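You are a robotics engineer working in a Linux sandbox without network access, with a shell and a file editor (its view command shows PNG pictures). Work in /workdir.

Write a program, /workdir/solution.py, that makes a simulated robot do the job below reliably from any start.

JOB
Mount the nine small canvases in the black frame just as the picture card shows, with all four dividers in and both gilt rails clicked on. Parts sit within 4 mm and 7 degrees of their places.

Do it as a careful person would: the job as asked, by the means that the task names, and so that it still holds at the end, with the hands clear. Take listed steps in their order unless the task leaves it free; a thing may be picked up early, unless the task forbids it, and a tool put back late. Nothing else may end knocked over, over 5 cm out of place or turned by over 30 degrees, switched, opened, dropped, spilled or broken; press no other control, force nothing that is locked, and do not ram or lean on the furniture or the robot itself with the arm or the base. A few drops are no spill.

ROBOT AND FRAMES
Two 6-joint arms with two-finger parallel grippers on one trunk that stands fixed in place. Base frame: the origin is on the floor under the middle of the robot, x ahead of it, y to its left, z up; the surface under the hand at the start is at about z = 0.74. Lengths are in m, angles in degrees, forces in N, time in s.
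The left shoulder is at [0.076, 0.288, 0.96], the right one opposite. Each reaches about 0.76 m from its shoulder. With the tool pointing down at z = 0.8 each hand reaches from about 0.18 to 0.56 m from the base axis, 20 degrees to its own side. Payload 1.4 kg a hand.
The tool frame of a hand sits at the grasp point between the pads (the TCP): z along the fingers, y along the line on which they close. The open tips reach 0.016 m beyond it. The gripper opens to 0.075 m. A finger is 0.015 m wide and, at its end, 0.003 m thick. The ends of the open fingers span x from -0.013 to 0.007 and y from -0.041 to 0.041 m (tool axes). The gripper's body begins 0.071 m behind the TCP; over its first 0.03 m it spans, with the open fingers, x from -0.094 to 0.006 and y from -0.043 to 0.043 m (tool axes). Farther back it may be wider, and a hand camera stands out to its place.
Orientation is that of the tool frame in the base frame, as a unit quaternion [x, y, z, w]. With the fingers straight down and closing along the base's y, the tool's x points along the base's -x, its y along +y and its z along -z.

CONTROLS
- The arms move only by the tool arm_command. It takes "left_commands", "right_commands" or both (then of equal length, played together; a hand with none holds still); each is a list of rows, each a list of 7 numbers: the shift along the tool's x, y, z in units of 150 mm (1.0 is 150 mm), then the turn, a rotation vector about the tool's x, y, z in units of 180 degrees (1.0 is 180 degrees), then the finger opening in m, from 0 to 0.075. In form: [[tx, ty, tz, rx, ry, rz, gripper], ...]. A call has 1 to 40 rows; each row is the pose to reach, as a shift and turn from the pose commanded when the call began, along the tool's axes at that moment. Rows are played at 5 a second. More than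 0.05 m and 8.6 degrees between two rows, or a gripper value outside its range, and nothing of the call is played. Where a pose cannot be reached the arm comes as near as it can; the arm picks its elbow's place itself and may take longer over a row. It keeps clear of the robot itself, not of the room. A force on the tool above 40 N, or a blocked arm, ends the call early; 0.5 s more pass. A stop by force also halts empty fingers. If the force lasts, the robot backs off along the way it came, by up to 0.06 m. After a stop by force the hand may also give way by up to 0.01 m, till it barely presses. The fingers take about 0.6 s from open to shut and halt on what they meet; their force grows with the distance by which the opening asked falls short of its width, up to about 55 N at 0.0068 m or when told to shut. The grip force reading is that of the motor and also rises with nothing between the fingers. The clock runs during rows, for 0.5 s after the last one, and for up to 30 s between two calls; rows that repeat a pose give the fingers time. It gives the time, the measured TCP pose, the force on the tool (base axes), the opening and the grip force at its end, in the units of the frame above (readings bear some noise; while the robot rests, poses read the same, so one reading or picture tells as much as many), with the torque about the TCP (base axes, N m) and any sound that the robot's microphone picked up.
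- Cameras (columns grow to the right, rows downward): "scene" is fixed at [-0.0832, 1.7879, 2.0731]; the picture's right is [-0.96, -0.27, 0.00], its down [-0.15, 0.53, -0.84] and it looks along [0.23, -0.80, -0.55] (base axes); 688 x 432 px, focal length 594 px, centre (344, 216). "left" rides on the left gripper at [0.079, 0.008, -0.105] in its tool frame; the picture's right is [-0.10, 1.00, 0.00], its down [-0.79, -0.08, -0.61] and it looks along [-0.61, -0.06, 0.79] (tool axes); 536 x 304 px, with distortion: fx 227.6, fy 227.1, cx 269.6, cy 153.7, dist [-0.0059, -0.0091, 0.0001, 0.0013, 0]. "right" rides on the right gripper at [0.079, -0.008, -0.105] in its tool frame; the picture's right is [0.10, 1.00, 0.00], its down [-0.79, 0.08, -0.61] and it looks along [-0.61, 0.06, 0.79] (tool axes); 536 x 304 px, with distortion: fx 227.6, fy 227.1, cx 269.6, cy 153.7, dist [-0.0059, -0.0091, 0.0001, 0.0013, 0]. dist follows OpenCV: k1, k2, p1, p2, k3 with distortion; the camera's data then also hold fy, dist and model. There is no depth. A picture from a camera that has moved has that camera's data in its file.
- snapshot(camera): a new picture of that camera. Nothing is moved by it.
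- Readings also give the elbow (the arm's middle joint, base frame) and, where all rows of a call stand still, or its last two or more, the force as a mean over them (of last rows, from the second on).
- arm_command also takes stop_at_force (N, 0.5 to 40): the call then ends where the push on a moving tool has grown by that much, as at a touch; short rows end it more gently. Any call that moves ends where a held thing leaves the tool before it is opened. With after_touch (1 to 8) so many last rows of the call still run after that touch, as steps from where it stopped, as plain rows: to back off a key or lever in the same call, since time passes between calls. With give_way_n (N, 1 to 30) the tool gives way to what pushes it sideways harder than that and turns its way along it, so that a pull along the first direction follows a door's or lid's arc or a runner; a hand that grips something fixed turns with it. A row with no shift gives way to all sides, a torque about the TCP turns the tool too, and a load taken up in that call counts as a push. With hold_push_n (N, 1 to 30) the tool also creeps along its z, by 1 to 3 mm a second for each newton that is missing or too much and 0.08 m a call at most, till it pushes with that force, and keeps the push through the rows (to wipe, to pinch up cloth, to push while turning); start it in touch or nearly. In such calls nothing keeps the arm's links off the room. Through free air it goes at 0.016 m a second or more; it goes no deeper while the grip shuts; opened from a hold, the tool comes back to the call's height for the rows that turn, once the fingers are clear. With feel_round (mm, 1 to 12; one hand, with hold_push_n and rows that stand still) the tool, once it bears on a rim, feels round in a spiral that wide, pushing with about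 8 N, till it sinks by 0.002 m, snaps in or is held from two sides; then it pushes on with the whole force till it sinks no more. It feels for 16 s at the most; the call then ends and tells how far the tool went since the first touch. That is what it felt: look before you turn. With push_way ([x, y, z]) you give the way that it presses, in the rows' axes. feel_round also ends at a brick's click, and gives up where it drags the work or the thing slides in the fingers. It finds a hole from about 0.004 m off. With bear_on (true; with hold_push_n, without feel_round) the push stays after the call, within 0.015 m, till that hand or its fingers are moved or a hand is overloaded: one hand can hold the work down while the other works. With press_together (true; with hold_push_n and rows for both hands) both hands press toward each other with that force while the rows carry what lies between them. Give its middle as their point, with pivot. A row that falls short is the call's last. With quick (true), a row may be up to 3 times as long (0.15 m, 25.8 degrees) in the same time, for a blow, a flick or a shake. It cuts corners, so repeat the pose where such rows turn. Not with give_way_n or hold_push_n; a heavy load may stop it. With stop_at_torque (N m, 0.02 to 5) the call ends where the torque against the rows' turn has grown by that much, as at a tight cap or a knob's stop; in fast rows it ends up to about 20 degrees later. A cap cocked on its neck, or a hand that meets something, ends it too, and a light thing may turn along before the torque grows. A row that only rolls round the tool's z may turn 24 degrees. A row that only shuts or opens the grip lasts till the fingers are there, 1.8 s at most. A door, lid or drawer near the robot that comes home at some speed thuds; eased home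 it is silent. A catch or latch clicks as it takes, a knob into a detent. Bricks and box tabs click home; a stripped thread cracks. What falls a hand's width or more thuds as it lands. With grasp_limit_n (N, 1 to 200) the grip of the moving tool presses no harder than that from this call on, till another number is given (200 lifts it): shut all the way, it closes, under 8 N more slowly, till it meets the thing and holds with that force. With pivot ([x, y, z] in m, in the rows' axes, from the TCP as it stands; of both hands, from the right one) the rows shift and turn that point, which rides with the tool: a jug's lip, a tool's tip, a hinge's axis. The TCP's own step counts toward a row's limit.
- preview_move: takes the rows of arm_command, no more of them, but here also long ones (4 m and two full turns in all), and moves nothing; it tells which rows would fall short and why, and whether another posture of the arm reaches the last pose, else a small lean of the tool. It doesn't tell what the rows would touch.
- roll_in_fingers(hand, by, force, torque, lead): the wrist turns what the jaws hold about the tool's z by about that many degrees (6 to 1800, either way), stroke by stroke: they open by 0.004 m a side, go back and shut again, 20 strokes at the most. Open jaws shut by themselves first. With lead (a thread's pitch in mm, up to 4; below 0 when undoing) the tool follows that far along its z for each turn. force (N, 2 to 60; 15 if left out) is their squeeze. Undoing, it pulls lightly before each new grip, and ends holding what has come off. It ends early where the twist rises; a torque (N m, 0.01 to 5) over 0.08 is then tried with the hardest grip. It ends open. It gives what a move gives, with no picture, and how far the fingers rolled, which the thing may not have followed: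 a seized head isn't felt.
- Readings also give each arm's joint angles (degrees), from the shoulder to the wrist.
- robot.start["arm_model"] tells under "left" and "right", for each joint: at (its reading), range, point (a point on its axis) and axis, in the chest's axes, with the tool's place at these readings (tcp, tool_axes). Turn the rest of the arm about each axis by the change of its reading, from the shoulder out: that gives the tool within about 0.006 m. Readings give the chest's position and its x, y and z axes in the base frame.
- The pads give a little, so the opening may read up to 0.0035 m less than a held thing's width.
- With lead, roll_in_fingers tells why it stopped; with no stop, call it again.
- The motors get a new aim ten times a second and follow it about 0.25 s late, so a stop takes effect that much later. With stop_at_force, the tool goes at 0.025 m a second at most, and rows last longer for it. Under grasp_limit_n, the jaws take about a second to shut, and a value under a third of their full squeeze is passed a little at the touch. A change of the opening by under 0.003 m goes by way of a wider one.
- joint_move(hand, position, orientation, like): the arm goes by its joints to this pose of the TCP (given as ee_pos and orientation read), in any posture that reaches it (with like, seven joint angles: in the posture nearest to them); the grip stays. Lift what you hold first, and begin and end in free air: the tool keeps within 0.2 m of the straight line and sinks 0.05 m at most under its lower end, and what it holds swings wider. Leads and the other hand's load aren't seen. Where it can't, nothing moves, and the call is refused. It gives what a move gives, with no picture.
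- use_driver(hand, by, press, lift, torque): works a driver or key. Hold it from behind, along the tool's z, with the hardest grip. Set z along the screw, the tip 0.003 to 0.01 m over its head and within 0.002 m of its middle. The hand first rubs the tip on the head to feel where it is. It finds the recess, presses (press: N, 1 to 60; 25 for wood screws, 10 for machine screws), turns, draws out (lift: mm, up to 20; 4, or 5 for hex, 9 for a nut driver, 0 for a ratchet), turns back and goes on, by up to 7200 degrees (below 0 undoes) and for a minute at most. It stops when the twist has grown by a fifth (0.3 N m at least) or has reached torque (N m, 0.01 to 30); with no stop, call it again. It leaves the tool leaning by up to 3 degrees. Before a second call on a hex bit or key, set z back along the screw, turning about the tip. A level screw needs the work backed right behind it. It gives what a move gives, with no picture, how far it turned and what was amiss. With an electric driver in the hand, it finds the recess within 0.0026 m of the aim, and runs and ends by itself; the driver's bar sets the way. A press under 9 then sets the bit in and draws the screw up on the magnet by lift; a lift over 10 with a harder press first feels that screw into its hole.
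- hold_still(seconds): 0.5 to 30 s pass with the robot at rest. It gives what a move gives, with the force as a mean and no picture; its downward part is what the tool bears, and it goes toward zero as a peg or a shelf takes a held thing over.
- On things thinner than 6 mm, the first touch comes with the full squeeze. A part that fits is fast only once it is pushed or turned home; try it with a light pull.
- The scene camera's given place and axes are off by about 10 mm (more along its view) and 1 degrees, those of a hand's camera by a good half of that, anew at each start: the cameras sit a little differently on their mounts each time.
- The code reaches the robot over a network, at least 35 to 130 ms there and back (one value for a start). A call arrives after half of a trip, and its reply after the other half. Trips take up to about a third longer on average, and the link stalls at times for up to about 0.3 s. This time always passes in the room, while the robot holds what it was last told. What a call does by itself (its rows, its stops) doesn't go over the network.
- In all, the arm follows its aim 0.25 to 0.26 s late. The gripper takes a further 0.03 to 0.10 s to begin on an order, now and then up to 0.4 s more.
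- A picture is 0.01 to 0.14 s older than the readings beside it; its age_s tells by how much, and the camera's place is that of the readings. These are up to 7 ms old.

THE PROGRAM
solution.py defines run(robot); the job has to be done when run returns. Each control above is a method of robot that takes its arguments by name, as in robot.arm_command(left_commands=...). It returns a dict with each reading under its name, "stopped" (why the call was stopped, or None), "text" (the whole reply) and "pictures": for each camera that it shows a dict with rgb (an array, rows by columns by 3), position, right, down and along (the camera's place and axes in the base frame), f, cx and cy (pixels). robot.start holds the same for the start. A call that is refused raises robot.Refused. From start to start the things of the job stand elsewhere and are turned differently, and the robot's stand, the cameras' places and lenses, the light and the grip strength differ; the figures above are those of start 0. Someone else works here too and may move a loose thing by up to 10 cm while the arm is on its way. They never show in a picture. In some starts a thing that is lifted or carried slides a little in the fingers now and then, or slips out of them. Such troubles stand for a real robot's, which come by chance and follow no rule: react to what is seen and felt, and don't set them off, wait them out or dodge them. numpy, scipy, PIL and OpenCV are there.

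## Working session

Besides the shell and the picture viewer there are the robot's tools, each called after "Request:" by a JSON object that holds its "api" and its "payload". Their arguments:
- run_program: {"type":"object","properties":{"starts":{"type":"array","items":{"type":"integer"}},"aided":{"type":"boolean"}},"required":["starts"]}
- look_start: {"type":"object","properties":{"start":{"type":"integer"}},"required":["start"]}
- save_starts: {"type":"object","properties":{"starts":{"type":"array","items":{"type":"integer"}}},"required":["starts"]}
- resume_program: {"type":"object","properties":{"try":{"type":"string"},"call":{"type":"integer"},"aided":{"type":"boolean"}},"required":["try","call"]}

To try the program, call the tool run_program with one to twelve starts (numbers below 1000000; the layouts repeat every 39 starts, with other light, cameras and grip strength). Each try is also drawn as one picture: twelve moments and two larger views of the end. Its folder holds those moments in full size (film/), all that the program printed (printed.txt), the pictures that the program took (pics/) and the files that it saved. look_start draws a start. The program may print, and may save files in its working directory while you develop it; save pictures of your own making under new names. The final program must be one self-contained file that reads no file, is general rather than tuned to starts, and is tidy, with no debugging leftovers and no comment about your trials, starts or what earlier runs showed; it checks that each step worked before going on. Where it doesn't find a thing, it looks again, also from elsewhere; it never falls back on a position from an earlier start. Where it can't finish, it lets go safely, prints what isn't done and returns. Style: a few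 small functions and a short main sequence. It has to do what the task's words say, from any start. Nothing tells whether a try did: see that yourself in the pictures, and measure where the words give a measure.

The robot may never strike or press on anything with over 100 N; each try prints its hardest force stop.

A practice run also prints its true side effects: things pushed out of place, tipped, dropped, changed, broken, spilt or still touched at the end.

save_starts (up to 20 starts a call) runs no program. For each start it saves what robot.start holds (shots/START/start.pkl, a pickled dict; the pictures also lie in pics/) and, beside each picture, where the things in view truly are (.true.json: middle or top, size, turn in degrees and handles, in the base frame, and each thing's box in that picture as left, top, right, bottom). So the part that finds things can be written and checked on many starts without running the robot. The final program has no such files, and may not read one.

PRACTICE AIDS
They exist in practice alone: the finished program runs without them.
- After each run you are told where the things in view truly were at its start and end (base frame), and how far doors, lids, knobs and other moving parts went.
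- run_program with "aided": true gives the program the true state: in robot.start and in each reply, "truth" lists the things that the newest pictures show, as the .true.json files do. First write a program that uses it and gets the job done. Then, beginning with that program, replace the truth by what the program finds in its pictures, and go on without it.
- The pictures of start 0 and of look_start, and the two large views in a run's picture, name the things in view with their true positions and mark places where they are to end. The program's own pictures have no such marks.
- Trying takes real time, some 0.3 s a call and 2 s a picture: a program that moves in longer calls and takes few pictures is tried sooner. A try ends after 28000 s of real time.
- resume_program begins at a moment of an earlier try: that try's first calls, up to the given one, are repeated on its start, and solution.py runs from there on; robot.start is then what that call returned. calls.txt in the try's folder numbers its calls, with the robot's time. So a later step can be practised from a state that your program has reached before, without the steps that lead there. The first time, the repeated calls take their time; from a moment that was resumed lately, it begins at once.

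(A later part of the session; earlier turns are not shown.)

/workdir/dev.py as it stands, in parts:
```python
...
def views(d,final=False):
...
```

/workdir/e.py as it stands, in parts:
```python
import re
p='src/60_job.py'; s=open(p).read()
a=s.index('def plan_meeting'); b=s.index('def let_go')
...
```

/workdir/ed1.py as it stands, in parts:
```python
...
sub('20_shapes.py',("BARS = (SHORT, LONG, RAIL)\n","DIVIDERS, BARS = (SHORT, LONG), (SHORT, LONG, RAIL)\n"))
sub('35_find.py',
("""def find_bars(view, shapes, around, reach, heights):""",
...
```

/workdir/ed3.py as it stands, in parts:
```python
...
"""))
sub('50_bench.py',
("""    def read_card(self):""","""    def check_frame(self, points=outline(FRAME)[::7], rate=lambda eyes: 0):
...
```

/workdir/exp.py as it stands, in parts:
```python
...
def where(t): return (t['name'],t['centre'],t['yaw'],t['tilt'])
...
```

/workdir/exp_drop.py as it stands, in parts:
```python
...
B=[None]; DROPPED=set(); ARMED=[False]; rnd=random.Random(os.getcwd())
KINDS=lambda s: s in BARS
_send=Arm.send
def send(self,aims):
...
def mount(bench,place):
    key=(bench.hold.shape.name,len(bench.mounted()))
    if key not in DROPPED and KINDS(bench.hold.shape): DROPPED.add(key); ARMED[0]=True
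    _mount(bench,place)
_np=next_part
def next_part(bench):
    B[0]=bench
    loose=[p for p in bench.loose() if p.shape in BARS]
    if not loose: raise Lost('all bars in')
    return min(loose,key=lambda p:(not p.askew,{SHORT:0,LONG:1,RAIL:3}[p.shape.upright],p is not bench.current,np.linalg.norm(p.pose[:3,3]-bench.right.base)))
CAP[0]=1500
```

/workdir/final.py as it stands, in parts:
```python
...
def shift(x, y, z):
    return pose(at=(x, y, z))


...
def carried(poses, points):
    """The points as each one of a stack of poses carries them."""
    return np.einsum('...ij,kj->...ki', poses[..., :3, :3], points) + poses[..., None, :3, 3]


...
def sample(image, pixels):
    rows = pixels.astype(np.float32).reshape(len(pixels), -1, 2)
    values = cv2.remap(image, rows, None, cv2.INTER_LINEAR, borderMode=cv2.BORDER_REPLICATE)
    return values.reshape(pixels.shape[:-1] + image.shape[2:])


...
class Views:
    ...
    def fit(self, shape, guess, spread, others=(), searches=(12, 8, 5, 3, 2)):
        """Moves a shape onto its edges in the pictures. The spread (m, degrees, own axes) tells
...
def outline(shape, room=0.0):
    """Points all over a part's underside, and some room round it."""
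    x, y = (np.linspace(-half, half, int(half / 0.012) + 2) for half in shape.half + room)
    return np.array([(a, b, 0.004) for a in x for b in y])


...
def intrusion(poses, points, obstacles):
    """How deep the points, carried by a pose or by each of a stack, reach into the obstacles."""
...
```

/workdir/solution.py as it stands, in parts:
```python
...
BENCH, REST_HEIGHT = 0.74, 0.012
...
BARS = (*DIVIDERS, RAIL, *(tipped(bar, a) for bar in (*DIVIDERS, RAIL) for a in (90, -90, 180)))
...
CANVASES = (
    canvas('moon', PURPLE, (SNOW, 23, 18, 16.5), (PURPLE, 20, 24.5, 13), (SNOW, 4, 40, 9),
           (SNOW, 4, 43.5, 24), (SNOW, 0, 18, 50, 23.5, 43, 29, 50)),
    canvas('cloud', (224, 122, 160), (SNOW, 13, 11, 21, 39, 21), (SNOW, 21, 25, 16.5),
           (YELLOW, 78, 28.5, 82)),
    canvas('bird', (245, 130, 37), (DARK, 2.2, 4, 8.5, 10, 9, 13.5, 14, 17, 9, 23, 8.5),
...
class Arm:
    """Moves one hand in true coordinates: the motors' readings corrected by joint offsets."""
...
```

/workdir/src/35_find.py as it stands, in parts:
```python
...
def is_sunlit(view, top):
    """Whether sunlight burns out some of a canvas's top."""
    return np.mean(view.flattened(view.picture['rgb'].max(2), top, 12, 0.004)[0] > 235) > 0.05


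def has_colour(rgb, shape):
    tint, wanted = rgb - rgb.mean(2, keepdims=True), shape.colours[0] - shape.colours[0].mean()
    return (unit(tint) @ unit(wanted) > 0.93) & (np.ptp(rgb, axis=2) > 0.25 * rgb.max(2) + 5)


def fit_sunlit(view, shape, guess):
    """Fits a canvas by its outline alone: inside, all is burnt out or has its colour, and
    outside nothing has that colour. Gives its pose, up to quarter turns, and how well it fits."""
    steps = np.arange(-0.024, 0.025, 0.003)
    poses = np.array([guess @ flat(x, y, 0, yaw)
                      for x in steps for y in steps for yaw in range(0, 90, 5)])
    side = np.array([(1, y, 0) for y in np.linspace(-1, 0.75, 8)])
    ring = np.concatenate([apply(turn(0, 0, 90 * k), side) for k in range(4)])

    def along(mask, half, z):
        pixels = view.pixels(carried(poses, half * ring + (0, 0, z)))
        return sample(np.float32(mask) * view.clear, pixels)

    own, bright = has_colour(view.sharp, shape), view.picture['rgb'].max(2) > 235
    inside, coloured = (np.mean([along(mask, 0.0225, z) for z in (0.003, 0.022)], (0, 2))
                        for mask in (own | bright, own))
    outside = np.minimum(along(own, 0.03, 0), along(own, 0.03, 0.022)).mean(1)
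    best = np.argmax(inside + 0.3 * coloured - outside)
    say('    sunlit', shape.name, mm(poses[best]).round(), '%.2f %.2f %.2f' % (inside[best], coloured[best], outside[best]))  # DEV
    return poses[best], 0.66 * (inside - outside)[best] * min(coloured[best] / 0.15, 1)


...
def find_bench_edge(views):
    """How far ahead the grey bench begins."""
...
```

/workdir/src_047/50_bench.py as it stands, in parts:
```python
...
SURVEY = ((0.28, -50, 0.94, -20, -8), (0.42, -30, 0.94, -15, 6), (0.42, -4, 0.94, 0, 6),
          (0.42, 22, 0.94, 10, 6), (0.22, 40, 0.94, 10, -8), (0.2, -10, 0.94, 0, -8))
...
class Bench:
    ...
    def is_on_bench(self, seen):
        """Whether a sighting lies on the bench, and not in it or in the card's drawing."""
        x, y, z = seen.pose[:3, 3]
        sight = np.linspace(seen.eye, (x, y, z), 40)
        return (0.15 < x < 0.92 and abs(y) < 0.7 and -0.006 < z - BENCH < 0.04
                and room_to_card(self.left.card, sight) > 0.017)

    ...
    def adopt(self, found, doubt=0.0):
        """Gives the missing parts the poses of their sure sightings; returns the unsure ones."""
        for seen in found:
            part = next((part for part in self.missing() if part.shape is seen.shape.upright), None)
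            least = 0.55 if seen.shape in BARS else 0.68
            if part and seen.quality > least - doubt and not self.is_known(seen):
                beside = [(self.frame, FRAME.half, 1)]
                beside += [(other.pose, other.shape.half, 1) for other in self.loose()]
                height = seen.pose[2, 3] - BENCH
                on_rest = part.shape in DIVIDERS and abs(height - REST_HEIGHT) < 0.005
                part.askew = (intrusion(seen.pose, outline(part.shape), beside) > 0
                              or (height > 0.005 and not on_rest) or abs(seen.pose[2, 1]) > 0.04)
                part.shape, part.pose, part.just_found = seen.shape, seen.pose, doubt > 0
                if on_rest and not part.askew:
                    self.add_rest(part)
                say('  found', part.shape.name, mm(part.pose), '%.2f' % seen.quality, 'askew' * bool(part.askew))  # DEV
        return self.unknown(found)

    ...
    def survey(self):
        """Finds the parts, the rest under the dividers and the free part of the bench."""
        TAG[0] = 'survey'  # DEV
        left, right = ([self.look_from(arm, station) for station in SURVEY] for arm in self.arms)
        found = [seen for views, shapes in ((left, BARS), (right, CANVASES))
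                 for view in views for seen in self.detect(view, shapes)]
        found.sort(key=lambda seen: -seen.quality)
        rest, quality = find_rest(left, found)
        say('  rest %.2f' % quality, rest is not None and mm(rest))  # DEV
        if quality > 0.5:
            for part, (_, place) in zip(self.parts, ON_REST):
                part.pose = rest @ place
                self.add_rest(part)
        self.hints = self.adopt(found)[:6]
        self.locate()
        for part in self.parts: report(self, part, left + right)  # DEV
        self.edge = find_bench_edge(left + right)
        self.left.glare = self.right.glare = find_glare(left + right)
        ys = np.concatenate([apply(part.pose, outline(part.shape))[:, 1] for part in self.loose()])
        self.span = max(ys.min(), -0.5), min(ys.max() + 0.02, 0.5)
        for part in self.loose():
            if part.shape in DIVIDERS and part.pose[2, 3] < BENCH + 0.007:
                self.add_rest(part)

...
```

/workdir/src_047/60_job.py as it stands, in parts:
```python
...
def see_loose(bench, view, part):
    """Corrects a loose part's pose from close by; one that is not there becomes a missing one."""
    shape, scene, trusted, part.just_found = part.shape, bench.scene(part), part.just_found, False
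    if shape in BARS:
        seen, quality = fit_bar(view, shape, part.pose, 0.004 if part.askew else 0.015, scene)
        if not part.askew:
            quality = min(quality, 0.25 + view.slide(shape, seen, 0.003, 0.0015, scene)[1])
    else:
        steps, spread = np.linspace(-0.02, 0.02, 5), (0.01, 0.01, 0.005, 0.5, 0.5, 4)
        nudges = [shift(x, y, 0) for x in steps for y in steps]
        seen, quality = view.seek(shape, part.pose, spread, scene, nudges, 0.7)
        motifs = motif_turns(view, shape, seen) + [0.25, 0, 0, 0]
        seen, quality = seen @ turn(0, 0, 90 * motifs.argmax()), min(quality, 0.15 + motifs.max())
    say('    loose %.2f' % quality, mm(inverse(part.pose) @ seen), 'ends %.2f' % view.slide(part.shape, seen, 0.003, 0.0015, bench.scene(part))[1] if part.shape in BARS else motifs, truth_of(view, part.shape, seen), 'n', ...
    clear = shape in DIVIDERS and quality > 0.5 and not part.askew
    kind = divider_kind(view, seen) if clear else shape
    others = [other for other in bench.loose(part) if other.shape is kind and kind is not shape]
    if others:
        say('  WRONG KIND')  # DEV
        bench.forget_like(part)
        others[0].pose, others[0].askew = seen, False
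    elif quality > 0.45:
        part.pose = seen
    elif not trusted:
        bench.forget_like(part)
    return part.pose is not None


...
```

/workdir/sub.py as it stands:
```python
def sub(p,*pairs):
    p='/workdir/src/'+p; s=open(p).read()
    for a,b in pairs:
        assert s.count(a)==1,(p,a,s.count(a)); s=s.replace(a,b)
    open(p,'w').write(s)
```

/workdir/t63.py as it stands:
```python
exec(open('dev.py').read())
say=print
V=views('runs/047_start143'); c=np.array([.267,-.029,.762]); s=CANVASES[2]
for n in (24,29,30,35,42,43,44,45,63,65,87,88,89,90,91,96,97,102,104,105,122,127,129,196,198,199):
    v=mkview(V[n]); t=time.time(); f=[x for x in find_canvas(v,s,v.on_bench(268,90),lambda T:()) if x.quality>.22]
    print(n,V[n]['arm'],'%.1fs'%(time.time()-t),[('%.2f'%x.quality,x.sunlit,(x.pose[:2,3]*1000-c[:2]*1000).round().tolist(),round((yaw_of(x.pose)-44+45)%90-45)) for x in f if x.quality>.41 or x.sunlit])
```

```bash
cd /workdir; python3 - <<'EOF'
from sub import sub
sub('35_find.py',
('''    def along(mask, half, z):
        pixels = view.pixels(carried(poses, half * ring + (0, 0, z)))
        return sample(np.float32(mask) * view.clear, pixels)

    own, bright = has_colour(view.sharp, shape), view.picture['rgb'].max(2) > 235
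    inside, coloured = (np.mean([along(mask, 0.0225, z) for z in (0.003, 0.022)], (0, 2))
                        for mask in (own | bright, own))
''','''    def along(mask, half, z):
        return sample(np.float32(mask), view.pixels(carried(poses, half * ring + (0, 0, z))))

    own = has_colour(view.sharp, shape) * view.clear
    filled = np.where(view.clear, own | (view.picture['rgb'].max(2) > 235), 0.7)
    inside, coloured = (np.mean([along(mask, 0.0225, z) for z in (0.003, 0.022)], (0, 2))
                        for mask in (filled, own))
'''),
("0.66 * (inside - outside)[best] * min","0.66 * (inside ** 2 - 2 * outside)[best] * min"))
sub('50_bench.py',('''                part.askew = (intrusion(seen.pose, outline(part.shape), beside) > 0
''','''                part.askew = (intrusion(seen.pose, outline(part.shape), beside) > 0 or seen.sunlit
'''))
sub('60_job.py',('''min(quality, 0.15 + motifs.max())
''','''min(quality, 0.15 + motifs.max())
        if part.askew and is_sunlit(view, part.pose @ shift(0, 0, shape.height)):
            seen, quality = max((seen, quality), fit_sunlit(view, shape, part.pose),
                                key=lambda fit: fit[1])
'''))
EOF
python3 t63.py | grep -v "^ "; grep -n "CHECK" runs/047_start143/log.txt; python3 - <<'EOF'
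exec(open('/workdir/dev.py').read())
V=views('/workdir/runs/047_start143'); print([(m['n'],m['tag'],m['time']) for m in V[33:40]])
EOF
```

```text
24 left 0.8s [('0.28', True, [-98.0, -12.0], -34), ('0.50', True, [-3.0, 5.0], 1)]
29 left 0.8s [('0.39', True, [-100.0, -19.0], -39), ('0.33', True, [-84.0, 123.0], -44)]
30 right 1.0s [('0.53', True, [-1.0, 9.0], -14), ('0.26', True, [-84.0, 88.0], 41), ('0.29', True, [-83.0, 44.0], -34)]
35 right 0.6s [('0.60', True, [-0.0, -10.0], 11)]
42 right 0.5s [('0.65', True, [-1.0, -10.0], 1)]
43 right 0.5s [('0.30', True, [176.0, -155.0], -29)]
44 right 0.6s [('0.66', True, [3.0, 1.0], -4)]
45 right 0.5s [('0.66', True, [6.0, -2.0], 1)]
63 right 0.5s [('0.61', True, [-1.0, -6.0], -4)]
65 right 0.5s [('0.65', True, [4.0, 0.0], -4)]
87 right 1.0s [('0.39', True, [179.0, -151.0], -24), ('0.44', True, [2.0, 15.0], 1), ('0.33', True, [-58.0, 191.0], 16)]
88 right 0.5s [('0.51', True, [-87.0, 293.0], 6)]
89 right 0.8s [('0.39', True, [177.0, -151.0], -29), ('0.54', True, [1.0, -5.0], 21)]
90 right 0.3s []
91 right 0.3s []
96 left 0.8s [('0.60', True, [3.0, 3.0], 1), ('0.26', True, [-106.0, 85.0], -44)]
97 left 0.5s [('0.60', True, [0.0, 2.0], -9)]
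102 right 0.8s [('0.49', True, [171.0, -142.0], -29), ('0.49', True, [0.0, -13.0], 11)]
104 right 0.5s [('0.66', True, [2.0, -3.0], 1)]
105 right 0.5s [('0.66', True, [6.0, -3.0], -4)]
122 left 0.8s [('0.42', True, [179.0, -157.0], -29), ('0.55', True, [-1.0, 5.0], -14)]
127 left 0.8s [('0.36', True, [-99.0, 61.0], -39), ('0.57', True, [-3.0, 3.0], -9)]
129 left 0.8s [('0.43', True, [-107.0, 106.0], -39), ('0.58', True, [1.0, -1.0], -9)]
196 right 0.5s [('0.66', True, [7.0, -3.0], 1)]
198 right 0.3s []
199 right 0.5s [('0.58', True, [1.0, 9.0], -9)]
[(33, 'survey', 118.4), (34, 'survey', 121.2), (35, 'survey', 123.7), (36, 'locate', 146.1), (37, 'locate', 150.9), (38, 'locate', 155.2), (39, 'locate', 156.7)]
```

```bash
cd /workdir; python3 - <<'EOF'
from sub import sub
sub('50_bench.py',
('''        self.edge = find_bench_edge(left + right)
''',''),
('''for station in SURVEY] for arm in self.arms)
''','''for station in SURVEY] for arm in self.arms)
        self.edge = find_bench_edge(left + right)
'''),
('''        return (0.15 < x < 0.92 and abs(y) < 0.7 and -0.006 < z - BENCH < 0.04
''','''        nearest = self.edge + 0.02 if seen.sunlit else 0.15
        return (nearest < x < 0.92 and abs(y) < 0.7 and -0.006 < z - BENCH < 0.04
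'''))
s=open('exp_drop.py').read()
a=s.index('KINDS=lambda'); b=s.index('_send=Arm.send')
s=s[:a]+'''START=int(os.getcwd().split('start')[-1]); MODE='bars' if START in (2,9,12,16) else 'canvases' if START<39 else None
KINDS=lambda s: (s in BARS and rnd.random()<.7) if MODE=='bars' else (s in CANVASES and rnd.random()<.45) if MODE else False
'''+s[b:]
s=s.replace("if key not in DROPPED and KINDS(bench.hold.shape): DROPPED.add(key); ARMED[0]=True","ARMED[0]=key not in DROPPED and KINDS(bench.hold.shape); DROPPED.add(key)")
s=s.replace("    B[0]=bench\n","    B[0]=bench\n    if MODE!='bars': return _np(bench)\n").replace('CAP[0]=1500',"CAP[0]=1600 if MODE=='bars' else 2600")
open('exp_drop.py','w').write(s); open('solution.py','w').write(s)
EOF
sed -n '/^def find_bench_edge/,/^def find_glare/p' src/35_find.py; python3 build.py; cp -r src src_048
```

```text
def find_bench_edge(views):
    """How far ahead the grey bench begins."""
    votes = 0
    for view in views:
        top, shown = view.flattened(view.soft, flat(0.3, 0, BENCH, -90), 120, 0.005)
        level = min(np.median(view.soft.max(2)[view.clear > 0]), 150)
        grey = (np.ptp(top, axis=2) < 0.25 * top.max(2)) & (top.max(2) > 0.5 * level)
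        votes = votes + (shown * (grey - 0.3)).sum(1)
    return 0.6 - 0.005 * (np.argmax(np.cumsum(votes)) + 1)


def find_glare(views):
2221 lines; longest 100 over 100: 0
```

Request:
{"api": "run_program", "payload": {"starts": [143,220,221,229,2,9,12,16,10,14,22,25], "aided": true}}

```text
start 143: the simulator could not run this start; take another

start 220: the program ran to its end; ended at 1639 s after 681 calls; force stops 0; side effects: none; picture: runs/050_start220/film.png
truly, at the start (base frame, m): floater frame middle [0.444, -0.053, 0.751], turned -91.0 degrees; short divider middle [0.335, 0.265, 0.757], turned -87.0 degrees; long divider middle [0.337, 0.221, 0.757], turned -87.0 degrees; short divider middle [0.34, 0.177, 0.757], turned -87.0 degrees; long divider middle [0.343, 0.133, 0.757], turned -87.0 degrees; moon canvas middle [0.353, -0.262, 0.751], turned 83.0 degrees; cloud canvas middle [0.401, -0.453, 0.751], turned 101.0 degrees; bird canvas middle [0.553, -0.375, 0.751], turned -173.0 degrees; mountain canvas middle [0.264, -0.188, 0.751], turned 160.0 degrees; sun canvas middle [0.457, -0.262, 0.751], turned -92.0 degrees; barn canvas middle [0.382, -0.368, 0.751], turned -121.0 degrees; lake canvas middle [0.714, -0.246, 0.751], turned 163.0 degrees; tree canvas middle [0.545, -0.295, 0.751], turned -20.0 degrees; field canvas middle [0.587, -0.457, 0.751], turned 60.0 degrees; gilt rail middle [0.44, 0.446, 0.747], turned 112.0 degrees; gilt rail middle [0.576, 0.341, 0.747], turned 88.0 degrees
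truly, at the end (base frame, m): floater frame middle [0.411, -0.035, 0.751], turned -91.0 degrees; short divider middle [0.411, -0.067, 0.751], turned -91.0 degrees; long divider middle [0.444, -0.035, 0.751], turned 179.0 degrees; short divider middle [0.412, -0.002, 0.751], turned -91.0 degrees; long divider middle [0.379, -0.034, 0.751], turned 179.0 degrees; moon canvas middle [0.478, 0.03, 0.757], turned -91.0 degrees; cloud canvas middle [0.477, -0.036, 0.757], turned -91.0 degrees; bird canvas middle [0.475, -0.102, 0.757], turned -91.0 degrees; mountain canvas middle [0.412, 0.032, 0.757], turned -91.0 degrees; sun canvas middle [0.412, -0.035, 0.757], turned -91.0 degrees; barn canvas middle [0.41, -0.101, 0.757], turned -90.0 degrees; lake canvas middle [0.346, 0.032, 0.757], turned -89.0 degrees; tree canvas middle [0.347, -0.034, 0.757], turned -91.0 degrees; field canvas middle [0.344, -0.098, 0.757], turned -91.0 degrees; gilt rail middle [0.41, -0.143, 0.763], turned -91.0 degrees; gilt rail middle [0.412, 0.073, 0.763], turned 89.0 degrees
A step is taken again: the fingers do not get round the gilt rail
All parts are mounted, and both rails are clicked on.

start 221: the program ran to its end; ended at 1386 s after 580 calls; force stops 0; side effects: none; picture: runs/050_start221/film.png
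truly, at the start (base frame, m): floater frame middle [0.458, 0.024, 0.751], turned -91.0 degrees; short divider middle [0.489, 0.335, 0.757], turned -106.0 degrees; long divider middle [0.476, 0.293, 0.757], turned -106.0 degrees; short divider middle [0.464, 0.251, 0.757], turned -106.0 degrees; long divider middle [0.452, 0.209, 0.757], turned -106.0 degrees; moon canvas middle [0.421, -0.391, 0.751], turned 100.0 degrees; cloud canvas middle [0.3, -0.425, 0.751], turned 25.0 degrees; bird canvas middle [0.267, -0.029, 0.751], turned 44.0 degrees; mountain canvas middle [0.543, -0.156, 0.751], turned 33.0 degrees; sun canvas middle [0.443, -0.179, 0.751], turned 19.0 degrees; barn canvas middle [0.429, -0.311, 0.751], turned 92.0 degrees; lake canvas middle [0.528, -0.263, 0.751], turned -88.0 degrees; tree canvas middle [0.271, -0.253, 0.751], turned -76.0 degrees; field canvas middle [0.563, -0.392, 0.751], turned 160.0 degrees; gilt rail middle [0.363, 0.502, 0.747], turned -88.0 degrees; gilt rail middle [0.516, 0.414, 0.747], turned -94.0 degrees
truly, at the end (base frame, m): floater frame middle [0.387, -0.011, 0.751], turned -89.0 degrees; short divider middle [0.388, -0.043, 0.751], turned -89.0 degrees; long divider middle [0.42, -0.01, 0.751], turned -179.0 degrees; short divider middle [0.387, 0.022, 0.751], turned -89.0 degrees; long divider middle [0.354, -0.011, 0.751], turned -179.0 degrees; moon canvas middle [0.451, 0.056, 0.757], turned -89.0 degrees; cloud canvas middle [0.454, -0.01, 0.757], turned -88.0 degrees; bird canvas middle [0.454, -0.076, 0.757], turned -89.0 degrees; mountain canvas middle [0.386, 0.054, 0.757], turned -89.0 degrees; sun canvas middle [0.386, -0.011, 0.757], turned -89.0 degrees; barn canvas middle [0.387, -0.076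, 0.757], turned -90.0 degrees; lake canvas middle [0.321, 0.053, 0.757], turned -89.0 degrees; tree canvas middle [0.321, -0.012, 0.757], turned -89.0 degrees; field canvas middle [0.321, -0.076, 0.757], turned -89.0 degrees; gilt rail middle [0.389, -0.119, 0.763], turned -89.0 degrees; gilt rail middle [0.386, 0.097, 0.763], turned -89.0 degrees
All parts are mounted, and both rails are clicked on.

start 229: the program ran to its end; ended at 1338 s after 530 calls; force stops 0; side effects: none; picture: runs/050_start229/film.png
truly, at the start (base frame, m): floater frame middle [0.432, -0.092, 0.751], turned -92.0 degrees; short divider middle [0.456, 0.216, 0.757], turned -95.0 degrees; long divider middle [0.452, 0.173, 0.757], turned -95.0 degrees; short divider middle [0.449, 0.129, 0.757], turned -95.0 degrees; long divider middle [0.445, 0.085, 0.757], turned -95.0 degrees; moon canvas middle [0.704, -0.373, 0.751], turned -168.0 degrees; cloud canvas middle [0.254, -0.379, 0.751], turned -45.0 degrees; bird canvas middle [0.277, -0.514, 0.751], turned 33.0 degrees; mountain canvas middle [0.63, -0.358, 0.751], turned -85.0 degrees; sun canvas middle [0.35, -0.292, 0.751], turned -14.0 degrees; barn canvas middle [0.433, -0.273, 0.751], turned -174.0 degrees; lake canvas middle [0.395, -0.534, 0.751], turned 104.0 degrees; tree canvas middle [0.44, -0.35, 0.751], turned -81.0 degrees; field canvas middle [0.511, -0.512, 0.751], turned 36.0 degrees; gilt rail middle [0.364, 0.283, 0.747], turned -87.0 degrees; gilt rail middle [0.387, 0.363, 0.747], turned -68.0 degrees
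truly, at the end (base frame, m): floater frame middle [0.391, -0.072, 0.751], turned -91.0 degrees; short divider middle [0.39, -0.104, 0.751], turned -91.0 degrees; long divider middle [0.424, -0.072, 0.751], turned 179.0 degrees; short divider middle [0.392, -0.039, 0.751], turned -91.0 degrees; long divider middle [0.358, -0.071, 0.751], turned 179.0 degrees; moon canvas middle [0.458, -0.007, 0.757], turned -92.0 degrees; cloud canvas middle [0.457, -0.073, 0.757], turned -91.0 degrees; bird canvas middle [0.455, -0.14, 0.757], turned -91.0 degrees; mountain canvas middle [0.392, -0.007, 0.757], turned -89.0 degrees; sun canvas middle [0.391, -0.072, 0.757], turned -90.0 degrees; barn canvas middle [0.389, -0.139, 0.757], turned -91.0 degrees; lake canvas middle [0.325, -0.006, 0.757], turned -91.0 degrees; tree canvas middle [0.324, -0.071, 0.757], turned -91.0 degrees; field canvas middle [0.323, -0.135, 0.757], turned -90.0 degrees; gilt rail middle [0.393, 0.036, 0.763], turned -91.0 degrees; gilt rail middle [0.389, -0.18, 0.763], turned 89.0 degrees
All parts are mounted, and both rails are clicked on.

start 2: the program ran to its end; ended at 1366 s after 520 calls; force stops 0; side effects: none; picture: runs/050_start2/film.png
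truly, at the start (base frame, m): floater frame middle [0.469, 0.017, 0.751], turned -92.0 degrees; short divider middle [0.483, 0.318, 0.757], turned -95.0 degrees; long divider middle [0.48, 0.274, 0.757], turned -95.0 degrees; short divider middle [0.476, 0.23, 0.757], turned -95.0 degrees; long divider middle [0.473, 0.186, 0.757], turned -95.0 degrees; moon canvas middle [0.499, -0.428, 0.751], turned 99.0 degrees; cloud canvas middle [0.472, -0.346, 0.751], turned 70.0 degrees; bird canvas middle [0.451, -0.189, 0.751], turned -60.0 degrees; mountain canvas middle [0.342, -0.295, 0.751], turned 65.0 degrees; sun canvas middle [0.371, -0.392, 0.751], turned 100.0 degrees; barn canvas middle [0.332, -0.195, 0.751], turned -4.0 degrees; lake canvas middle [0.705, -0.271, 0.751], turned -179.0 degrees; tree canvas middle [0.557, -0.156, 0.751], turned 2.0 degrees; field canvas middle [0.646, -0.376, 0.751], turned -2.0 degrees; gilt rail middle [0.427, 0.381, 0.747], turned -92.0 degrees; gilt rail middle [0.5, 0.483, 0.747], turned -87.0 degrees
truly, at the end (base frame, m): floater frame middle [0.396, 0.004, 0.751], turned -91.0 degrees; short divider middle [0.395, -0.029, 0.751], turned -92.0 degrees; long divider middle [0.43, 0.003, 0.751], turned -1.0 degrees; short divider middle [0.397, 0.037, 0.751], turned -92.0 degrees; long divider middle [0.363, 0.005, 0.751], turned 178.0 degrees; moon canvas middle [0.499, -0.428, 0.751], turned 99.0 degrees; cloud canvas middle [0.472, -0.347, 0.751], turned 71.0 degrees; bird canvas middle [0.451, -0.189, 0.751], turned -60.0 degrees; mountain canvas middle [0.342, -0.295, 0.751], turned 65.0 degrees; sun canvas middle [0.371, -0.392, 0.751], turned 100.0 degrees; barn canvas middle [0.332, -0.195, 0.751], turned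 -4.0 degrees; lake canvas middle [0.705, -0.271, 0.751], turned -179.0 degrees; tree canvas middle [0.557, -0.156, 0.751], turned 2.0 degrees; field canvas middle [0.646, -0.376, 0.751], turned -2.0 degrees; gilt rail middle [0.399, 0.111, 0.763], turned -91.0 degrees; gilt rail middle [0.394, -0.104, 0.763], turned -91.0 degrees
A step is taken again: dropped for practice
A step is taken again: dropped for practice
A step is taken again: dropped for practice
A step is taken again: dropped for practice
A step is taken again: dropped for practice
A step is taken again: dropped for practice
Stopped: all bars in
Not mounted: moon canvas, cloud canvas, bird canvas, mountain canvas, sun canvas, barn canvas, lake canvas, tree canvas, field canvas. Rails clicked on: 2.

start 9: the program ran to its end; ended at 1356 s after 613 calls; force stops 0; side effects: none; picture: runs/050_start9/film.png
truly, at the start (base frame, m): floater frame middle [0.524, -0.042, 0.751], turned -100.0 degrees; short divider middle [0.488, 0.266, 0.757], turned -90.0 degrees; long divider middle [0.488, 0.222, 0.757], turned -90.0 degrees; short divider middle [0.488, 0.178, 0.757], turned -90.0 degrees; long divider middle [0.488, 0.134, 0.757], turned -90.0 degrees; moon canvas middle [0.305, -0.399, 0.751], turned -63.0 degrees; cloud canvas middle [0.413, -0.355, 0.751], turned -85.0 degrees; bird canvas middle [0.334, -0.127, 0.751], turned -114.0 degrees; mountain canvas middle [0.698, -0.434, 0.751], turned 42.0 degrees; sun canvas middle [0.33, 0.063, 0.751], turned -34.0 degrees; barn canvas middle [0.535, -0.359, 0.751], turned 31.0 degrees; lake canvas middle [0.499, -0.48, 0.751], turned 119.0 degrees; tree canvas middle [0.528, -0.261, 0.751], turned 86.0 degrees; field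 canvas middle [0.332, -0.209, 0.751], turned 167.0 degrees; gilt rail middle [0.55, 0.388, 0.747], turned -80.0 degrees; gilt rail middle [0.434, 0.331, 0.747], turned -93.0 degrees
truly, at the end (base frame, m): floater frame middle [0.391, -0.022, 0.751], turned -100.0 degrees; short divider middle [0.385, -0.054, 0.751], turned -100.0 degrees; long divider middle [0.423, -0.028, 0.751], turned 170.0 degrees; short divider middle [0.397, 0.01, 0.751], turned -100.0 degrees; long divider middle [0.358, -0.016, 0.751], turned 170.0 degrees; moon canvas middle [0.305, -0.399, 0.751], turned -63.0 degrees; cloud canvas middle [0.413, -0.355, 0.751], turned -85.0 degrees; bird canvas middle [0.279, -0.297, 0.751], turned -100.0 degrees; mountain canvas middle [0.698, -0.434, 0.751], turned 42.0 degrees; sun canvas middle [0.282, 0.18, 0.751], turned -9.0 degrees; barn canvas middle [0.535, -0.359, 0.751], turned 31.0 degrees; lake canvas middle [0.499, -0.48, 0.751], turned 119.0 degrees; tree canvas middle [0.528, -0.261, 0.751], turned 86.0 degrees; field canvas middle [0.332, -0.209, 0.751], turned 167.0 degrees; gilt rail middle [0.55, 0.388, 0.747], turned -80.0 degrees; gilt rail middle [0.418, 0.107, 0.757], turned -94.0 degrees
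A step is taken again: dropped for practice
A step is taken again: dropped for practice
A step is taken again: dropped for practice
A step is taken again: dropped for practice
A step is taken again: dropped for practice
A step is taken again: the fingers missed the gilt rail
Stopped: a gilt rail is not found
Not mounted: moon canvas, cloud canvas, bird canvas, mountain canvas, sun canvas, barn canvas, lake canvas, tree canvas, field canvas, gilt rail, gilt rail. Rails clicked on: 0.

start 12: the simulator could not run this start; take another

start 16: the program ran to its end; ended at 1611 s after 629 calls; force stops 0; side effects: none; picture: runs/050_start16/film.png
truly, at the start (base frame, m): floater frame middle [0.514, 0.02, 0.751], turned -93.0 degrees; short divider middle [0.482, 0.324, 0.757], turned -91.0 degrees; long divider middle [0.481, 0.28, 0.757], turned -91.0 degrees; short divider middle [0.48, 0.236, 0.757], turned -91.0 degrees; long divider middle [0.479, 0.192, 0.757], turned -91.0 degrees; moon canvas middle [0.329, -0.014, 0.751], turned -177.0 degrees; cloud canvas middle [0.622, -0.188, 0.751], turned 39.0 degrees; bird canvas middle [0.42, -0.444, 0.751], turned -61.0 degrees; mountain canvas middle [0.682, -0.436, 0.751], turned 104.0 degrees; sun canvas middle [0.448, -0.239, 0.751], turned -165.0 degrees; barn canvas middle [0.539, -0.215, 0.751], turned 170.0 degrees; lake canvas middle [0.41, -0.324, 0.751], turned -146.0 degrees; tree canvas middle [0.602, -0.366, 0.751], turned 166.0 degrees; field canvas middle [0.349, -0.214, 0.751], turned -126.0 degrees; gilt rail middle [0.519, 0.393, 0.747], turned -95.0 degrees; gilt rail middle [0.551, 0.472, 0.747], turned -82.0 degrees
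truly, at the end (base frame, m): floater frame middle [0.385, -0.013, 0.751], turned -92.0 degrees; short divider middle [0.384, -0.046, 0.751], turned -92.0 degrees; long divider middle [0.418, -0.015, 0.751], turned 178.0 degrees; short divider middle [0.386, 0.02, 0.751], turned -92.0 degrees; long divider middle [0.352, -0.012, 0.751], turned 178.0 degrees; moon canvas middle [0.282, 0.169, 0.751], turned 177.0 degrees; cloud canvas middle [0.622, -0.188, 0.751], turned 39.0 degrees; bird canvas middle [0.42, -0.444, 0.751], turned -61.0 degrees; mountain canvas middle [0.682, -0.436, 0.751], turned 104.0 degrees; sun canvas middle [0.448, -0.239, 0.751], turned -165.0 degrees; barn canvas middle [0.539, -0.215, 0.751], turned 170.0 degrees; lake canvas middle [0.41, -0.324, 0.751], turned -146.0 degrees; tree canvas middle [0.602, -0.366, 0.751], turned 166.0 degrees; field canvas middle [0.349, -0.214, 0.751], turned -126.0 degrees; gilt rail middle [0.416, 0.121, 0.747], turned -92.0 degrees; gilt rail middle [0.551, 0.472, 0.747], turned -82.0 degrees
A step is taken again: dropped for practice
A step is taken again: the fingers missed the grey divider
A step is taken again: the fingers missed the grey divider
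A step is taken again: the fingers missed the grey divider
A step is taken again: dropped for practice
A step is taken again: the fingers do not get round the white divider
A step is taken again: the fingers do not get round the white divider
A step is taken again: the fingers do not get round the white divider
A step is taken again: the fingers do not get round the white divider
A step is taken again: the fingers do not get round the white divider
A step is taken again: the fingers do not get round the white divider
A step is taken again: the fingers do not get round the white divider
A step is taken again: the fingers do not get round the white divider
A step is taken again: the fingers do not get round the white divider
A step is taken again: the fingers do not get round the white divider
A step is taken again: the fingers do not get round the white divider
A step is taken again: the fingers do not get round the white divider
A step is taken again: the fingers do not get round the white divider
A step is taken again: the fingers do not get round the white divider
A step is taken again: the fingers do not get round the white divider
A step is taken again: the fingers do not get round the white divider
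A step is taken again: dropped for practice
A step is taken again: the fingers do not get round the gilt rail
A step is taken again: the fingers do not get round the gilt rail
A step is taken again: the fingers do not get round the gilt rail
A step is taken again: the fingers do not get round the gilt rail
A step is taken again: the fingers do not get round the gilt rail
A step is taken again: the fingers do not get round the gilt rail
Stopped: dev time cap
Not mounted: moon canvas, cloud canvas, bird canvas, mountain canvas, sun canvas, barn canvas, lake canvas, tree canvas, field canvas, gilt rail, gilt rail. Rails clicked on: 0.

start 10: the program ran to its end; ended at 1358 s after 535 calls; force stops 0; side effects: none; picture: runs/050_start10/film.png
truly, at the start (base frame, m): floater frame middle [0.419, 0.069, 0.751], turned -93.0 degrees; short divider middle [0.43, 0.369, 0.757], turned -91.0 degrees; long divider middle [0.429, 0.325, 0.757], turned -91.0 degrees; short divider middle [0.428, 0.281, 0.757], turned -91.0 degrees; long divider middle [0.427, 0.237, 0.757], turned -91.0 degrees; moon canvas middle [0.238, 0.012, 0.751], turned 81.0 degrees; cloud canvas middle [0.35, -0.35, 0.751], turned 24.0 degrees; bird canvas middle [0.404, -0.153, 0.751], turned 118.0 degrees; mountain canvas middle [0.641, -0.171, 0.751], turned 2.0 degrees; sun canvas middle [0.314, -0.257, 0.751], turned 114.0 degrees; barn canvas middle [0.503, -0.392, 0.751], turned 12.0 degrees; lake canvas middle [0.268, -0.12, 0.751], turned 160.0 degrees; tree canvas middle [0.509, -0.11, 0.751], turned 0.0 degrees; field canvas middle [0.511, -0.288, 0.751], turned -179.0 degrees; gilt rail middle [0.488, 0.477, 0.747], turned 101.0 degrees; gilt rail middle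 [0.356, 0.554, 0.747], turned -88.0 degrees
truly, at the end (base frame, m): floater frame middle [0.413, 0.073, 0.751], turned -93.0 degrees; short divider middle [0.411, 0.04, 0.751], turned -93.0 degrees; long divider middle [0.446, 0.071, 0.751], turned 177.0 degrees; short divider middle [0.414, 0.105, 0.751], turned -93.0 degrees; long divider middle [0.379, 0.074, 0.751], turned 177.0 degrees; moon canvas middle [0.481, 0.136, 0.757], turned -93.0 degrees; cloud canvas middle [0.48, 0.07, 0.757], turned -93.0 degrees; bird canvas middle [0.474, 0.003, 0.757], turned -93.0 degrees; mountain canvas middle [0.416, 0.138, 0.757], turned -92.0 degrees; sun canvas middle [0.412, 0.072, 0.757], turned -93.0 degrees; barn canvas middle [0.409, 0.006, 0.757], turned -93.0 degrees; lake canvas middle [0.349, 0.14, 0.757], turned -93.0 degrees; tree canvas middle [0.347, 0.076, 0.757], turned -93.0 degrees; field canvas middle [0.343, 0.012, 0.757], turned -93.0 degrees; gilt rail middle [0.418, 0.181, 0.763], turned 87.0 degrees; gilt rail middle [0.407, -0.035, 0.763], turned -93.0 degrees
A step is taken again: dropped for practice
All parts are mounted, and both rails are clicked on.

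start 14: the program ran to its end; ended at 1315 s after 562 calls; force stops 0; side effects: none; picture: runs/050_start14/film.png
truly, at the start (base frame, m): floater frame middle [0.474, -0.09, 0.751], turned -88.0 degrees; short divider middle [0.533, 0.216, 0.757], turned -89.0 degrees; long divider middle [0.534, 0.172, 0.757], turned -89.0 degrees; short divider middle [0.535, 0.128, 0.757], turned -89.0 degrees; long divider middle [0.535, 0.084, 0.757], turned -89.0 degrees; moon canvas middle [0.495, -0.459, 0.751], turned -135.0 degrees; cloud canvas middle [0.409, -0.495, 0.751], turned -11.0 degrees; bird canvas middle [0.453, -0.272, 0.751], turned -1.0 degrees; mountain canvas middle [0.725, -0.402, 0.751], turned 40.0 degrees; sun canvas middle [0.699, -0.497, 0.751], turned -131.0 degrees; barn canvas middle [0.366, -0.35, 0.751], turned -51.0 degrees; lake canvas middle [0.466, -0.373, 0.751], turned 110.0 degrees; tree canvas middle [0.652, -0.297, 0.751], turned 164.0 degrees; field canvas middle [0.652, -0.054, 0.751], turned -12.0 degrees; gilt rail middle [0.564, 0.269, 0.747], turned -93.0 degrees; gilt rail middle [0.427, 0.341, 0.747], turned -100.0 degrees
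truly, at the end (base frame, m): floater frame middle [0.414, -0.088, 0.751], turned -89.0 degrees; short divider middle [0.415, -0.121, 0.751], turned -90.0 degrees; long divider middle [0.447, -0.087, 0.751], turned -179.0 degrees; short divider middle [0.414, -0.055, 0.751], turned -89.0 degrees; long divider middle [0.382, -0.088, 0.751], turned -179.0 degrees; moon canvas middle [0.476, -0.021, 0.762], turned -90.0 degrees; cloud canvas middle [0.481, -0.087, 0.757], turned -89.0 degrees; bird canvas middle [0.481, -0.153, 0.757], turned -90.0 degrees; mountain canvas middle [0.725, -0.402, 0.751], turned 40.0 degrees; sun canvas middle [0.699, -0.497, 0.751], turned -131.0 degrees; barn canvas middle [0.414, -0.153, 0.757], turned -89.0 degrees; lake canvas middle [0.348, -0.024, 0.757], turned -89.0 degrees; tree canvas middle [0.652, -0.297, 0.751], turned 164.0 degrees; field canvas middle [0.652, -0.054, 0.751], turned -12.0 degrees; gilt rail middle [0.564, 0.269, 0.747], turned -93.0 degrees; gilt rail middle [0.427, 0.341, 0.747], turned -100.0 degrees
A step is taken again: dropped for practice
A step is taken again: dropped for practice
A step is taken again: dropped for practice
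Stopped: a moon canvas is not found
Not mounted: moon canvas, mountain canvas, sun canvas, tree canvas, field canvas, gilt rail, gilt rail. Rails clicked on: 0.

start 22: the program ran to its end; ended at 1447 s after 621 calls; force stops 0; side effects: none; picture: runs/050_start22/film.png
truly, at the start (base frame, m): floater frame middle [0.407, -0.145, 0.751], turned -91.0 degrees; short divider middle [0.435, 0.161, 0.757], turned -99.0 degrees; long divider middle [0.428, 0.118, 0.757], turned -99.0 degrees; short divider middle [0.421, 0.074, 0.757], turned -99.0 degrees; long divider middle [0.415, 0.031, 0.757], turned -99.0 degrees; moon canvas middle [0.427, -0.32, 0.751], turned 80.0 degrees; cloud canvas middle [0.423, -0.452, 0.751], turned -111.0 degrees; bird canvas middle [0.387, -0.538, 0.751], turned -125.0 degrees; mountain canvas middle [0.598, -0.466, 0.751], turned -165.0 degrees; sun canvas middle [0.234, -0.343, 0.751], turned 112.0 degrees; barn canvas middle [0.339, -0.318, 0.751], turned 65.0 degrees; lake canvas middle [0.588, -0.29, 0.751], turned 4.0 degrees; tree canvas middle [0.239, -0.555, 0.751], turned -133.0 degrees; field canvas middle [0.238, -0.109, 0.751], turned 179.0 degrees; gilt rail middle [0.344, 0.231, 0.747], turned -95.0 degrees; gilt rail middle [0.294, 0.325, 0.747], turned -102.0 degrees
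truly, at the end (base frame, m): floater frame middle [0.404, -0.143, 0.751], turned -91.0 degrees; short divider middle [0.404, -0.111, 0.751], turned -91.0 degrees; short divider middle [0.404, -0.176, 0.751], turned -91.0 degrees; moon canvas middle [0.471, -0.079, 0.757], turned -91.0 degrees; cloud canvas middle [0.47, -0.144, 0.757], turned -92.0 degrees; bird canvas middle [0.47, -0.21, 0.757], turned -91.0 degrees; mountain canvas middle [0.403, -0.079, 0.757], turned -91.0 degrees; sun canvas middle [0.404, -0.143, 0.757], turned -91.0 degrees; lake canvas middle [0.338, -0.078, 0.757], turned -91.0 degrees; tree canvas middle [0.338, -0.143, 0.757], turned -91.0 degrees; field canvas middle [0.336, -0.207, 0.757], turned -91.0 degrees; gilt rail middle [0.405, -0.035, 0.763], turned -91.0 degrees; gilt rail middle [0.403, -0.251, 0.763], turned 89.0 degrees; canvas ledge middle [0.308, 0.51, 0.749], turned -90.0 degrees; top clamp middle [0.396, 0.51, 0.752], turned -90.0 degrees; rimmed roller middle [0.36, -0.71, 0.767], turned -90.0 degrees
A step is taken again: dropped for practice
A step is taken again: dropped for practice
A step is taken again: dropped for practice
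A step is taken again: dropped for practice
A step is taken again: the fingers missed the cloud canvas
A step is taken again: dropped for practice
All parts are mounted, and both rails are clicked on.

start 25: the program ran to its end; ended at 1698 s after 719 calls; force stops 0; side effects: none; picture: runs/050_start25/film.png
truly, at the start (base frame, m): floater frame middle [0.444, -0.053, 0.751], turned -91.0 degrees; short divider middle [0.335, 0.265, 0.757], turned -87.0 degrees; long divider middle [0.337, 0.221, 0.757], turned -87.0 degrees; short divider middle [0.34, 0.177, 0.757], turned -87.0 degrees; long divider middle [0.343, 0.133, 0.757], turned -87.0 degrees; moon canvas middle [0.353, -0.261, 0.751], turned 83.0 degrees; cloud canvas middle [0.401, -0.453, 0.751], turned 101.0 degrees; bird canvas middle [0.553, -0.375, 0.751], turned -173.0 degrees; mountain canvas middle [0.264, -0.188, 0.751], turned 160.0 degrees; sun canvas middle [0.457, -0.262, 0.751], turned -92.0 degrees; barn canvas middle [0.382, -0.368, 0.751], turned -121.0 degrees; lake canvas middle [0.714, -0.246, 0.751], turned 163.0 degrees; tree canvas middle [0.545, -0.295, 0.751], turned -20.0 degrees; field canvas middle [0.587, -0.457, 0.751], turned 60.0 degrees; gilt rail middle [0.44, 0.446, 0.747], turned 112.0 degrees; gilt rail middle [0.576, 0.342, 0.747], turned 88.0 degrees
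truly, at the end (base frame, m): floater frame middle [0.408, -0.027, 0.751], turned -91.0 degrees; short divider middle [0.407, -0.06, 0.751], turned -91.0 degrees; long divider middle [0.441, -0.028, 0.751], turned 179.0 degrees; short divider middle [0.408, 0.006, 0.751], turned -91.0 degrees; long divider middle [0.375, -0.027, 0.751], turned 179.0 degrees; moon canvas middle [0.475, 0.037, 0.757], turned -91.0 degrees; cloud canvas middle [0.474, -0.029, 0.757], turned -91.0 degrees; bird canvas middle [0.473, -0.095, 0.757], turned -91.0 degrees; mountain canvas middle [0.408, 0.038, 0.757], turned -91.0 degrees; sun canvas middle [0.408, -0.026, 0.757], turned -91.0 degrees; barn canvas middle [0.408, -0.093, 0.757], turned -91.0 degrees; lake canvas middle [0.342, 0.039, 0.757], turned -91.0 degrees; tree canvas middle [0.342, -0.025, 0.757], turned -91.0 degrees; field canvas middle [0.341, -0.091, 0.757], turned -90.0 degrees; gilt rail middle [0.406, -0.135, 0.763], turned -91.0 degrees; gilt rail middle [0.409, 0.081, 0.763], turned 89.0 degrees
A step is taken again: dropped for practice
A step is taken again: the fingers missed the bird canvas
A step is taken again: dropped for practice
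All parts are mounted, and both rails are clicked on.
```

```bash
cd /workdir; cp final.py solution.py; for s in 9 14; do echo == $s; grep -v "settle\|anchor\|CHECKP" runs/050_start$s/log.txt | tac | awk '{print} /DROP/{exit}' | tac | grep -v "   frame 0" | cut -c1-190 | head -24; done; echo == 16; grep -v "settle\|anchor\|CHECKP" runs/050_start16/log.txt | grep -A22 "DROP white" | cut -c1-170;  grep -v "settle\|anchor\|CHECKP" runs/050_start16/log.txt | grep -A16 "DROP gilt" | cut -c1-170; echo == 220; grep -v "settle\|anchor\|CHECKP" runs/050_start220/log.txt | grep -B5 -A8 TROUBLE | cut -c1-170
```

```text
== 9
DROP gilt rail [416. 105. 809.  -0.   0.  80.]
    peek 120 [418. 107. 758.] [740. 775.] tilt 37 gap 0.0 [-0.2, 0.3, 0.5]
  TROUBLE dropped for practice
    opened []
  found gilt rail [548.58 391.21 736.57   1.24  -0.55  99.39] 0.97 
  found gilt rail [413.94 108.62 743.18  -1.     7.7   84.29] 0.50 askew
1033 PLAN gilt rail 4.3 left side -90 lean 8 [414. 109. 743.  84.] [336. 260. 740.   5.] False askew
    loose 0.78 [ 1.89 -2.17  0.34 -0.51  0.    0.01] ends 0.69 T(-5 -1 8 tilt 37/7) n 162
    gap 21.2
  TROUBLE the fingers missed the gilt rail
    opened []
  found gilt rail [547.3  391.79 738.55  -0.15   0.11  99.56] 0.94 
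END cpu 426 calls 613
== 14
DROP moon canvas [479. -21. 790.   0.   0. -89.]
    peek 140 [476. -21. 762.] [746. 778.] tilt 13 gap 0.0 [0.5, 0.3, -0.5]
  TROUBLE dropped for practice
    sunlit moon canvas [479. -23. 740.   0.   0.   5.] 0.97 0.95 0.00
    sunlit moon canvas [477. -24. 740.   0.   0.   5.] 0.93 0.80 0.00
    sunlit moon canvas [479. -22. 740.   0.   0.  85.] 0.99 0.97 0.00
    sunlit moon canvas [479. -24. 740.   0.   0.   5.] 0.95 0.91 0.02
    sunlit moon canvas [477. -24. 740.   0.   0.   0.] 0.99 0.97 0.00
    sunlit moon canvas [477. -22. 740.   0.   0.   0.] 0.93 0.81 0.00
    sunlit moon canvas [474. -26. 740.   0.   0.   5.] 0.88 0.83 0.00
    sunlit moon canvas [482. -22. 740.   0.   0.   5.] 0.97 0.95 0.00
    sunlit moon canvas [477. -24. 740.   0.   0.   5.] 0.95 0.90 0.00
    sunlit moon canvas [478. -23. 740.   0.   0.   5.] 0.89 0.85 0.03
END cpu 303 calls 562
== 16
DROP white divider [ 468.  150.  814.   -0.    0. -111.]
    peek 81 [466. 138. 745.] [740. 750.] tilt 0 gap 0.0 [0.0, 0.9, 0.1]
  TROUBLE dropped for practice
    frame 0.82 [ 1.13  0.01 -0.17  0.34 -0.18 -0.27]
  found white divider [469.33 150.84 738.72  -0.34   0.73  69.87] 0.98 
555 PLAN white divider 8.9 left side -90 lean 0 [469. 151. 739.  70.] [356.  -1. 746.  -2.] True 
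    loose 0.82 [-0.07  1.12 -0.06 -0.11  0.36  0.1 ] ends 0.57 T(-13 -2 1 tilt 0/1) n 85
    dip 0.06 shown 1.00
    at 0.94 [ -2.    -0.94 -10.14  -1.19   0.36   0.09] T(-13 -3 1 tilt 0/1) n 86
    at 0.95 [-1.51 -1.25 -9.8  -1.28 -0.06 -0.18] T(-13 -3 1 tilt 0/1) n 87
  TROUBLE the fingers do not get round the white divider
600 PLAN white divider 9.1 left side -90 lean 8 [468. 151. 738.  70.] [356.  -1. 746.  -2.] True 
    loose 1.00 [ 0.98 -0.47  0.91 -0.17  0.14  0.11] ends 0.92 T(-14 -2 0 tilt 0/1) n 88
    dip 0.05 shown 1.00
    at 1.00 [-3.   -2.22 -9.5  -1.72  0.2  -0.15] T(-13 -3 1 tilt 0/2) n 89
    at 0.98 [-3.33 -1.7  -9.52 -1.66  0.02  0.  ] T(-12 -3 1 tilt 0/2) n 90
  TROUBLE the fingers do not get round the white divider
635 PLAN white divider 8.0 left side -90 lean 0 [467. 150. 739.  70.] [356.  -1. 746.  -2.] True 
    loose 0.81 [ 1.9  -0.3   0.02  0.07 -0.    0.16] ends 0.56 T(-14 -3 1 tilt 0/2) n 91
    dip 0.03 shown 1.00
    at 0.96 [-1.42 -1.48 -9.79 -1.76  0.18  0.03] T(-13 -3 1 tilt 0/2) n 92
    at 0.94 [-1.25 -1.32 -9.92 -1.52  0.11 -0.1 ] T(-12 -3 1 tilt 0/2) n 93
  TROUBLE the fingers do not get round the white divider
DROP gilt rail [419. 132. 813.  -0.   1.  88.]
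    peek 154 [416. 121. 747.] [740. 754.] tilt 0 gap 0.0 [2.5, -0.8, -0.8]
  TROUBLE dropped for practice
    opened []
    frame 0.80 [-1.75  0.37 -0.09  0.06  0.28  0.05]
  found gilt rail [418.37 132.34 738.07  -1.15   1.92  87.93] 0.94 
1399 PLAN gilt rail 7.4 left side -90 lean 0 [418. 132. 738.  88.] [391. 105. 756.  88.] True 
    loose 0.93 [-0.97 -0.17  0.31  0.12 -0.   -0.09] ends 0.85 T(-11 2 1 tilt 0/2) n 158
    at 0.81 [ -2.3    0.08 -10.6   -1.84   0.93   0.41] T(-11 2 1 tilt 0/2) n 159
    at 0.85 [ -1.99  -0.13 -10.61  -2.3    0.55   0.13] T(-11 1 1 tilt 0/2) n 160
  TROUBLE the fingers do not get round the gilt rail
1440 PLAN gilt rail 8.5 left side -90 lean 8 [418. 131. 738.  88.] [391. 105. 756.  88.] True 
    loose 0.87 [ 0.77 -1.21  0.51  0.01 -0.04  0.01] ends 0.84 T(-12 3 1 tilt 0/2) n 161
    at 0.85 [ -2.5   -0.54 -10.5   -1.98   0.78  -0.14] T(-11 2 1 tilt 0/2) n 162
    at 0.77 [ -2.39   0.01 -10.29  -1.99   0.44   0.23] T(-11 1 1 tilt 0/2) n 163
  TROUBLE the fingers do not get round the gilt rail
1473 PLAN gilt rail 8.1 left side -90 lean 0 [418. 132. 739.  88.] [391. 105. 756.  88.] True 
== 220
    opened ['pop', 'snap']
1432 PLAN gilt rail 0.5 right side 90 lean 0 [303. -46. 749.  -0.] [ 413. -144.  752.  -91.] True 
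    loose 0.81 [-0.69  4.65  0.87  0.21  0.37  0.8 ] ends 0.56 T(1 -5 6 tilt 0/0) n 209
    at 0.95 [-0.01  3.16 -8.72  1.01 -0.37  0.39] T(1 -5 5 tilt 0/1) n 210
    at 0.94 [-0.4   3.08 -7.99  0.96 -0.72  0.53] T(0 -5 4 tilt 0/1) n 211
  TROUBLE the fingers do not get round the gilt rail
1476 PLAN gilt rail 2.3 left side -90 lean 0 [303. -42. 752.   1.] [302. -47. 749.  -1.] False 
    loose 0.82 [-3.61 -1.89  0.59 -0.6   0.   -2.03] ends 0.57 T(2 -3 4 tilt 0/1) n 212
    at 0.67 [ 1.64  0.25  0.7  -0.7  -0.26 -0.1 ] T(2 -2 4 tilt 0/1) n 213
    gap 17.3
    slid 0.57 2.7
    held 0.62 [-2.73  0.4   0.02  0.05  0.08  0.4 ] T(4 2 3 tilt 1/0) n 214
    frame 0.97 [-2.79 -2.02  3.62 -1.18 -0.49 -0.3 ]
    held 0.64 [-0.01 -0.06  0.   -0.01  0.01 -0.03] T(4 1 3 tilt 1/1) n 215
```

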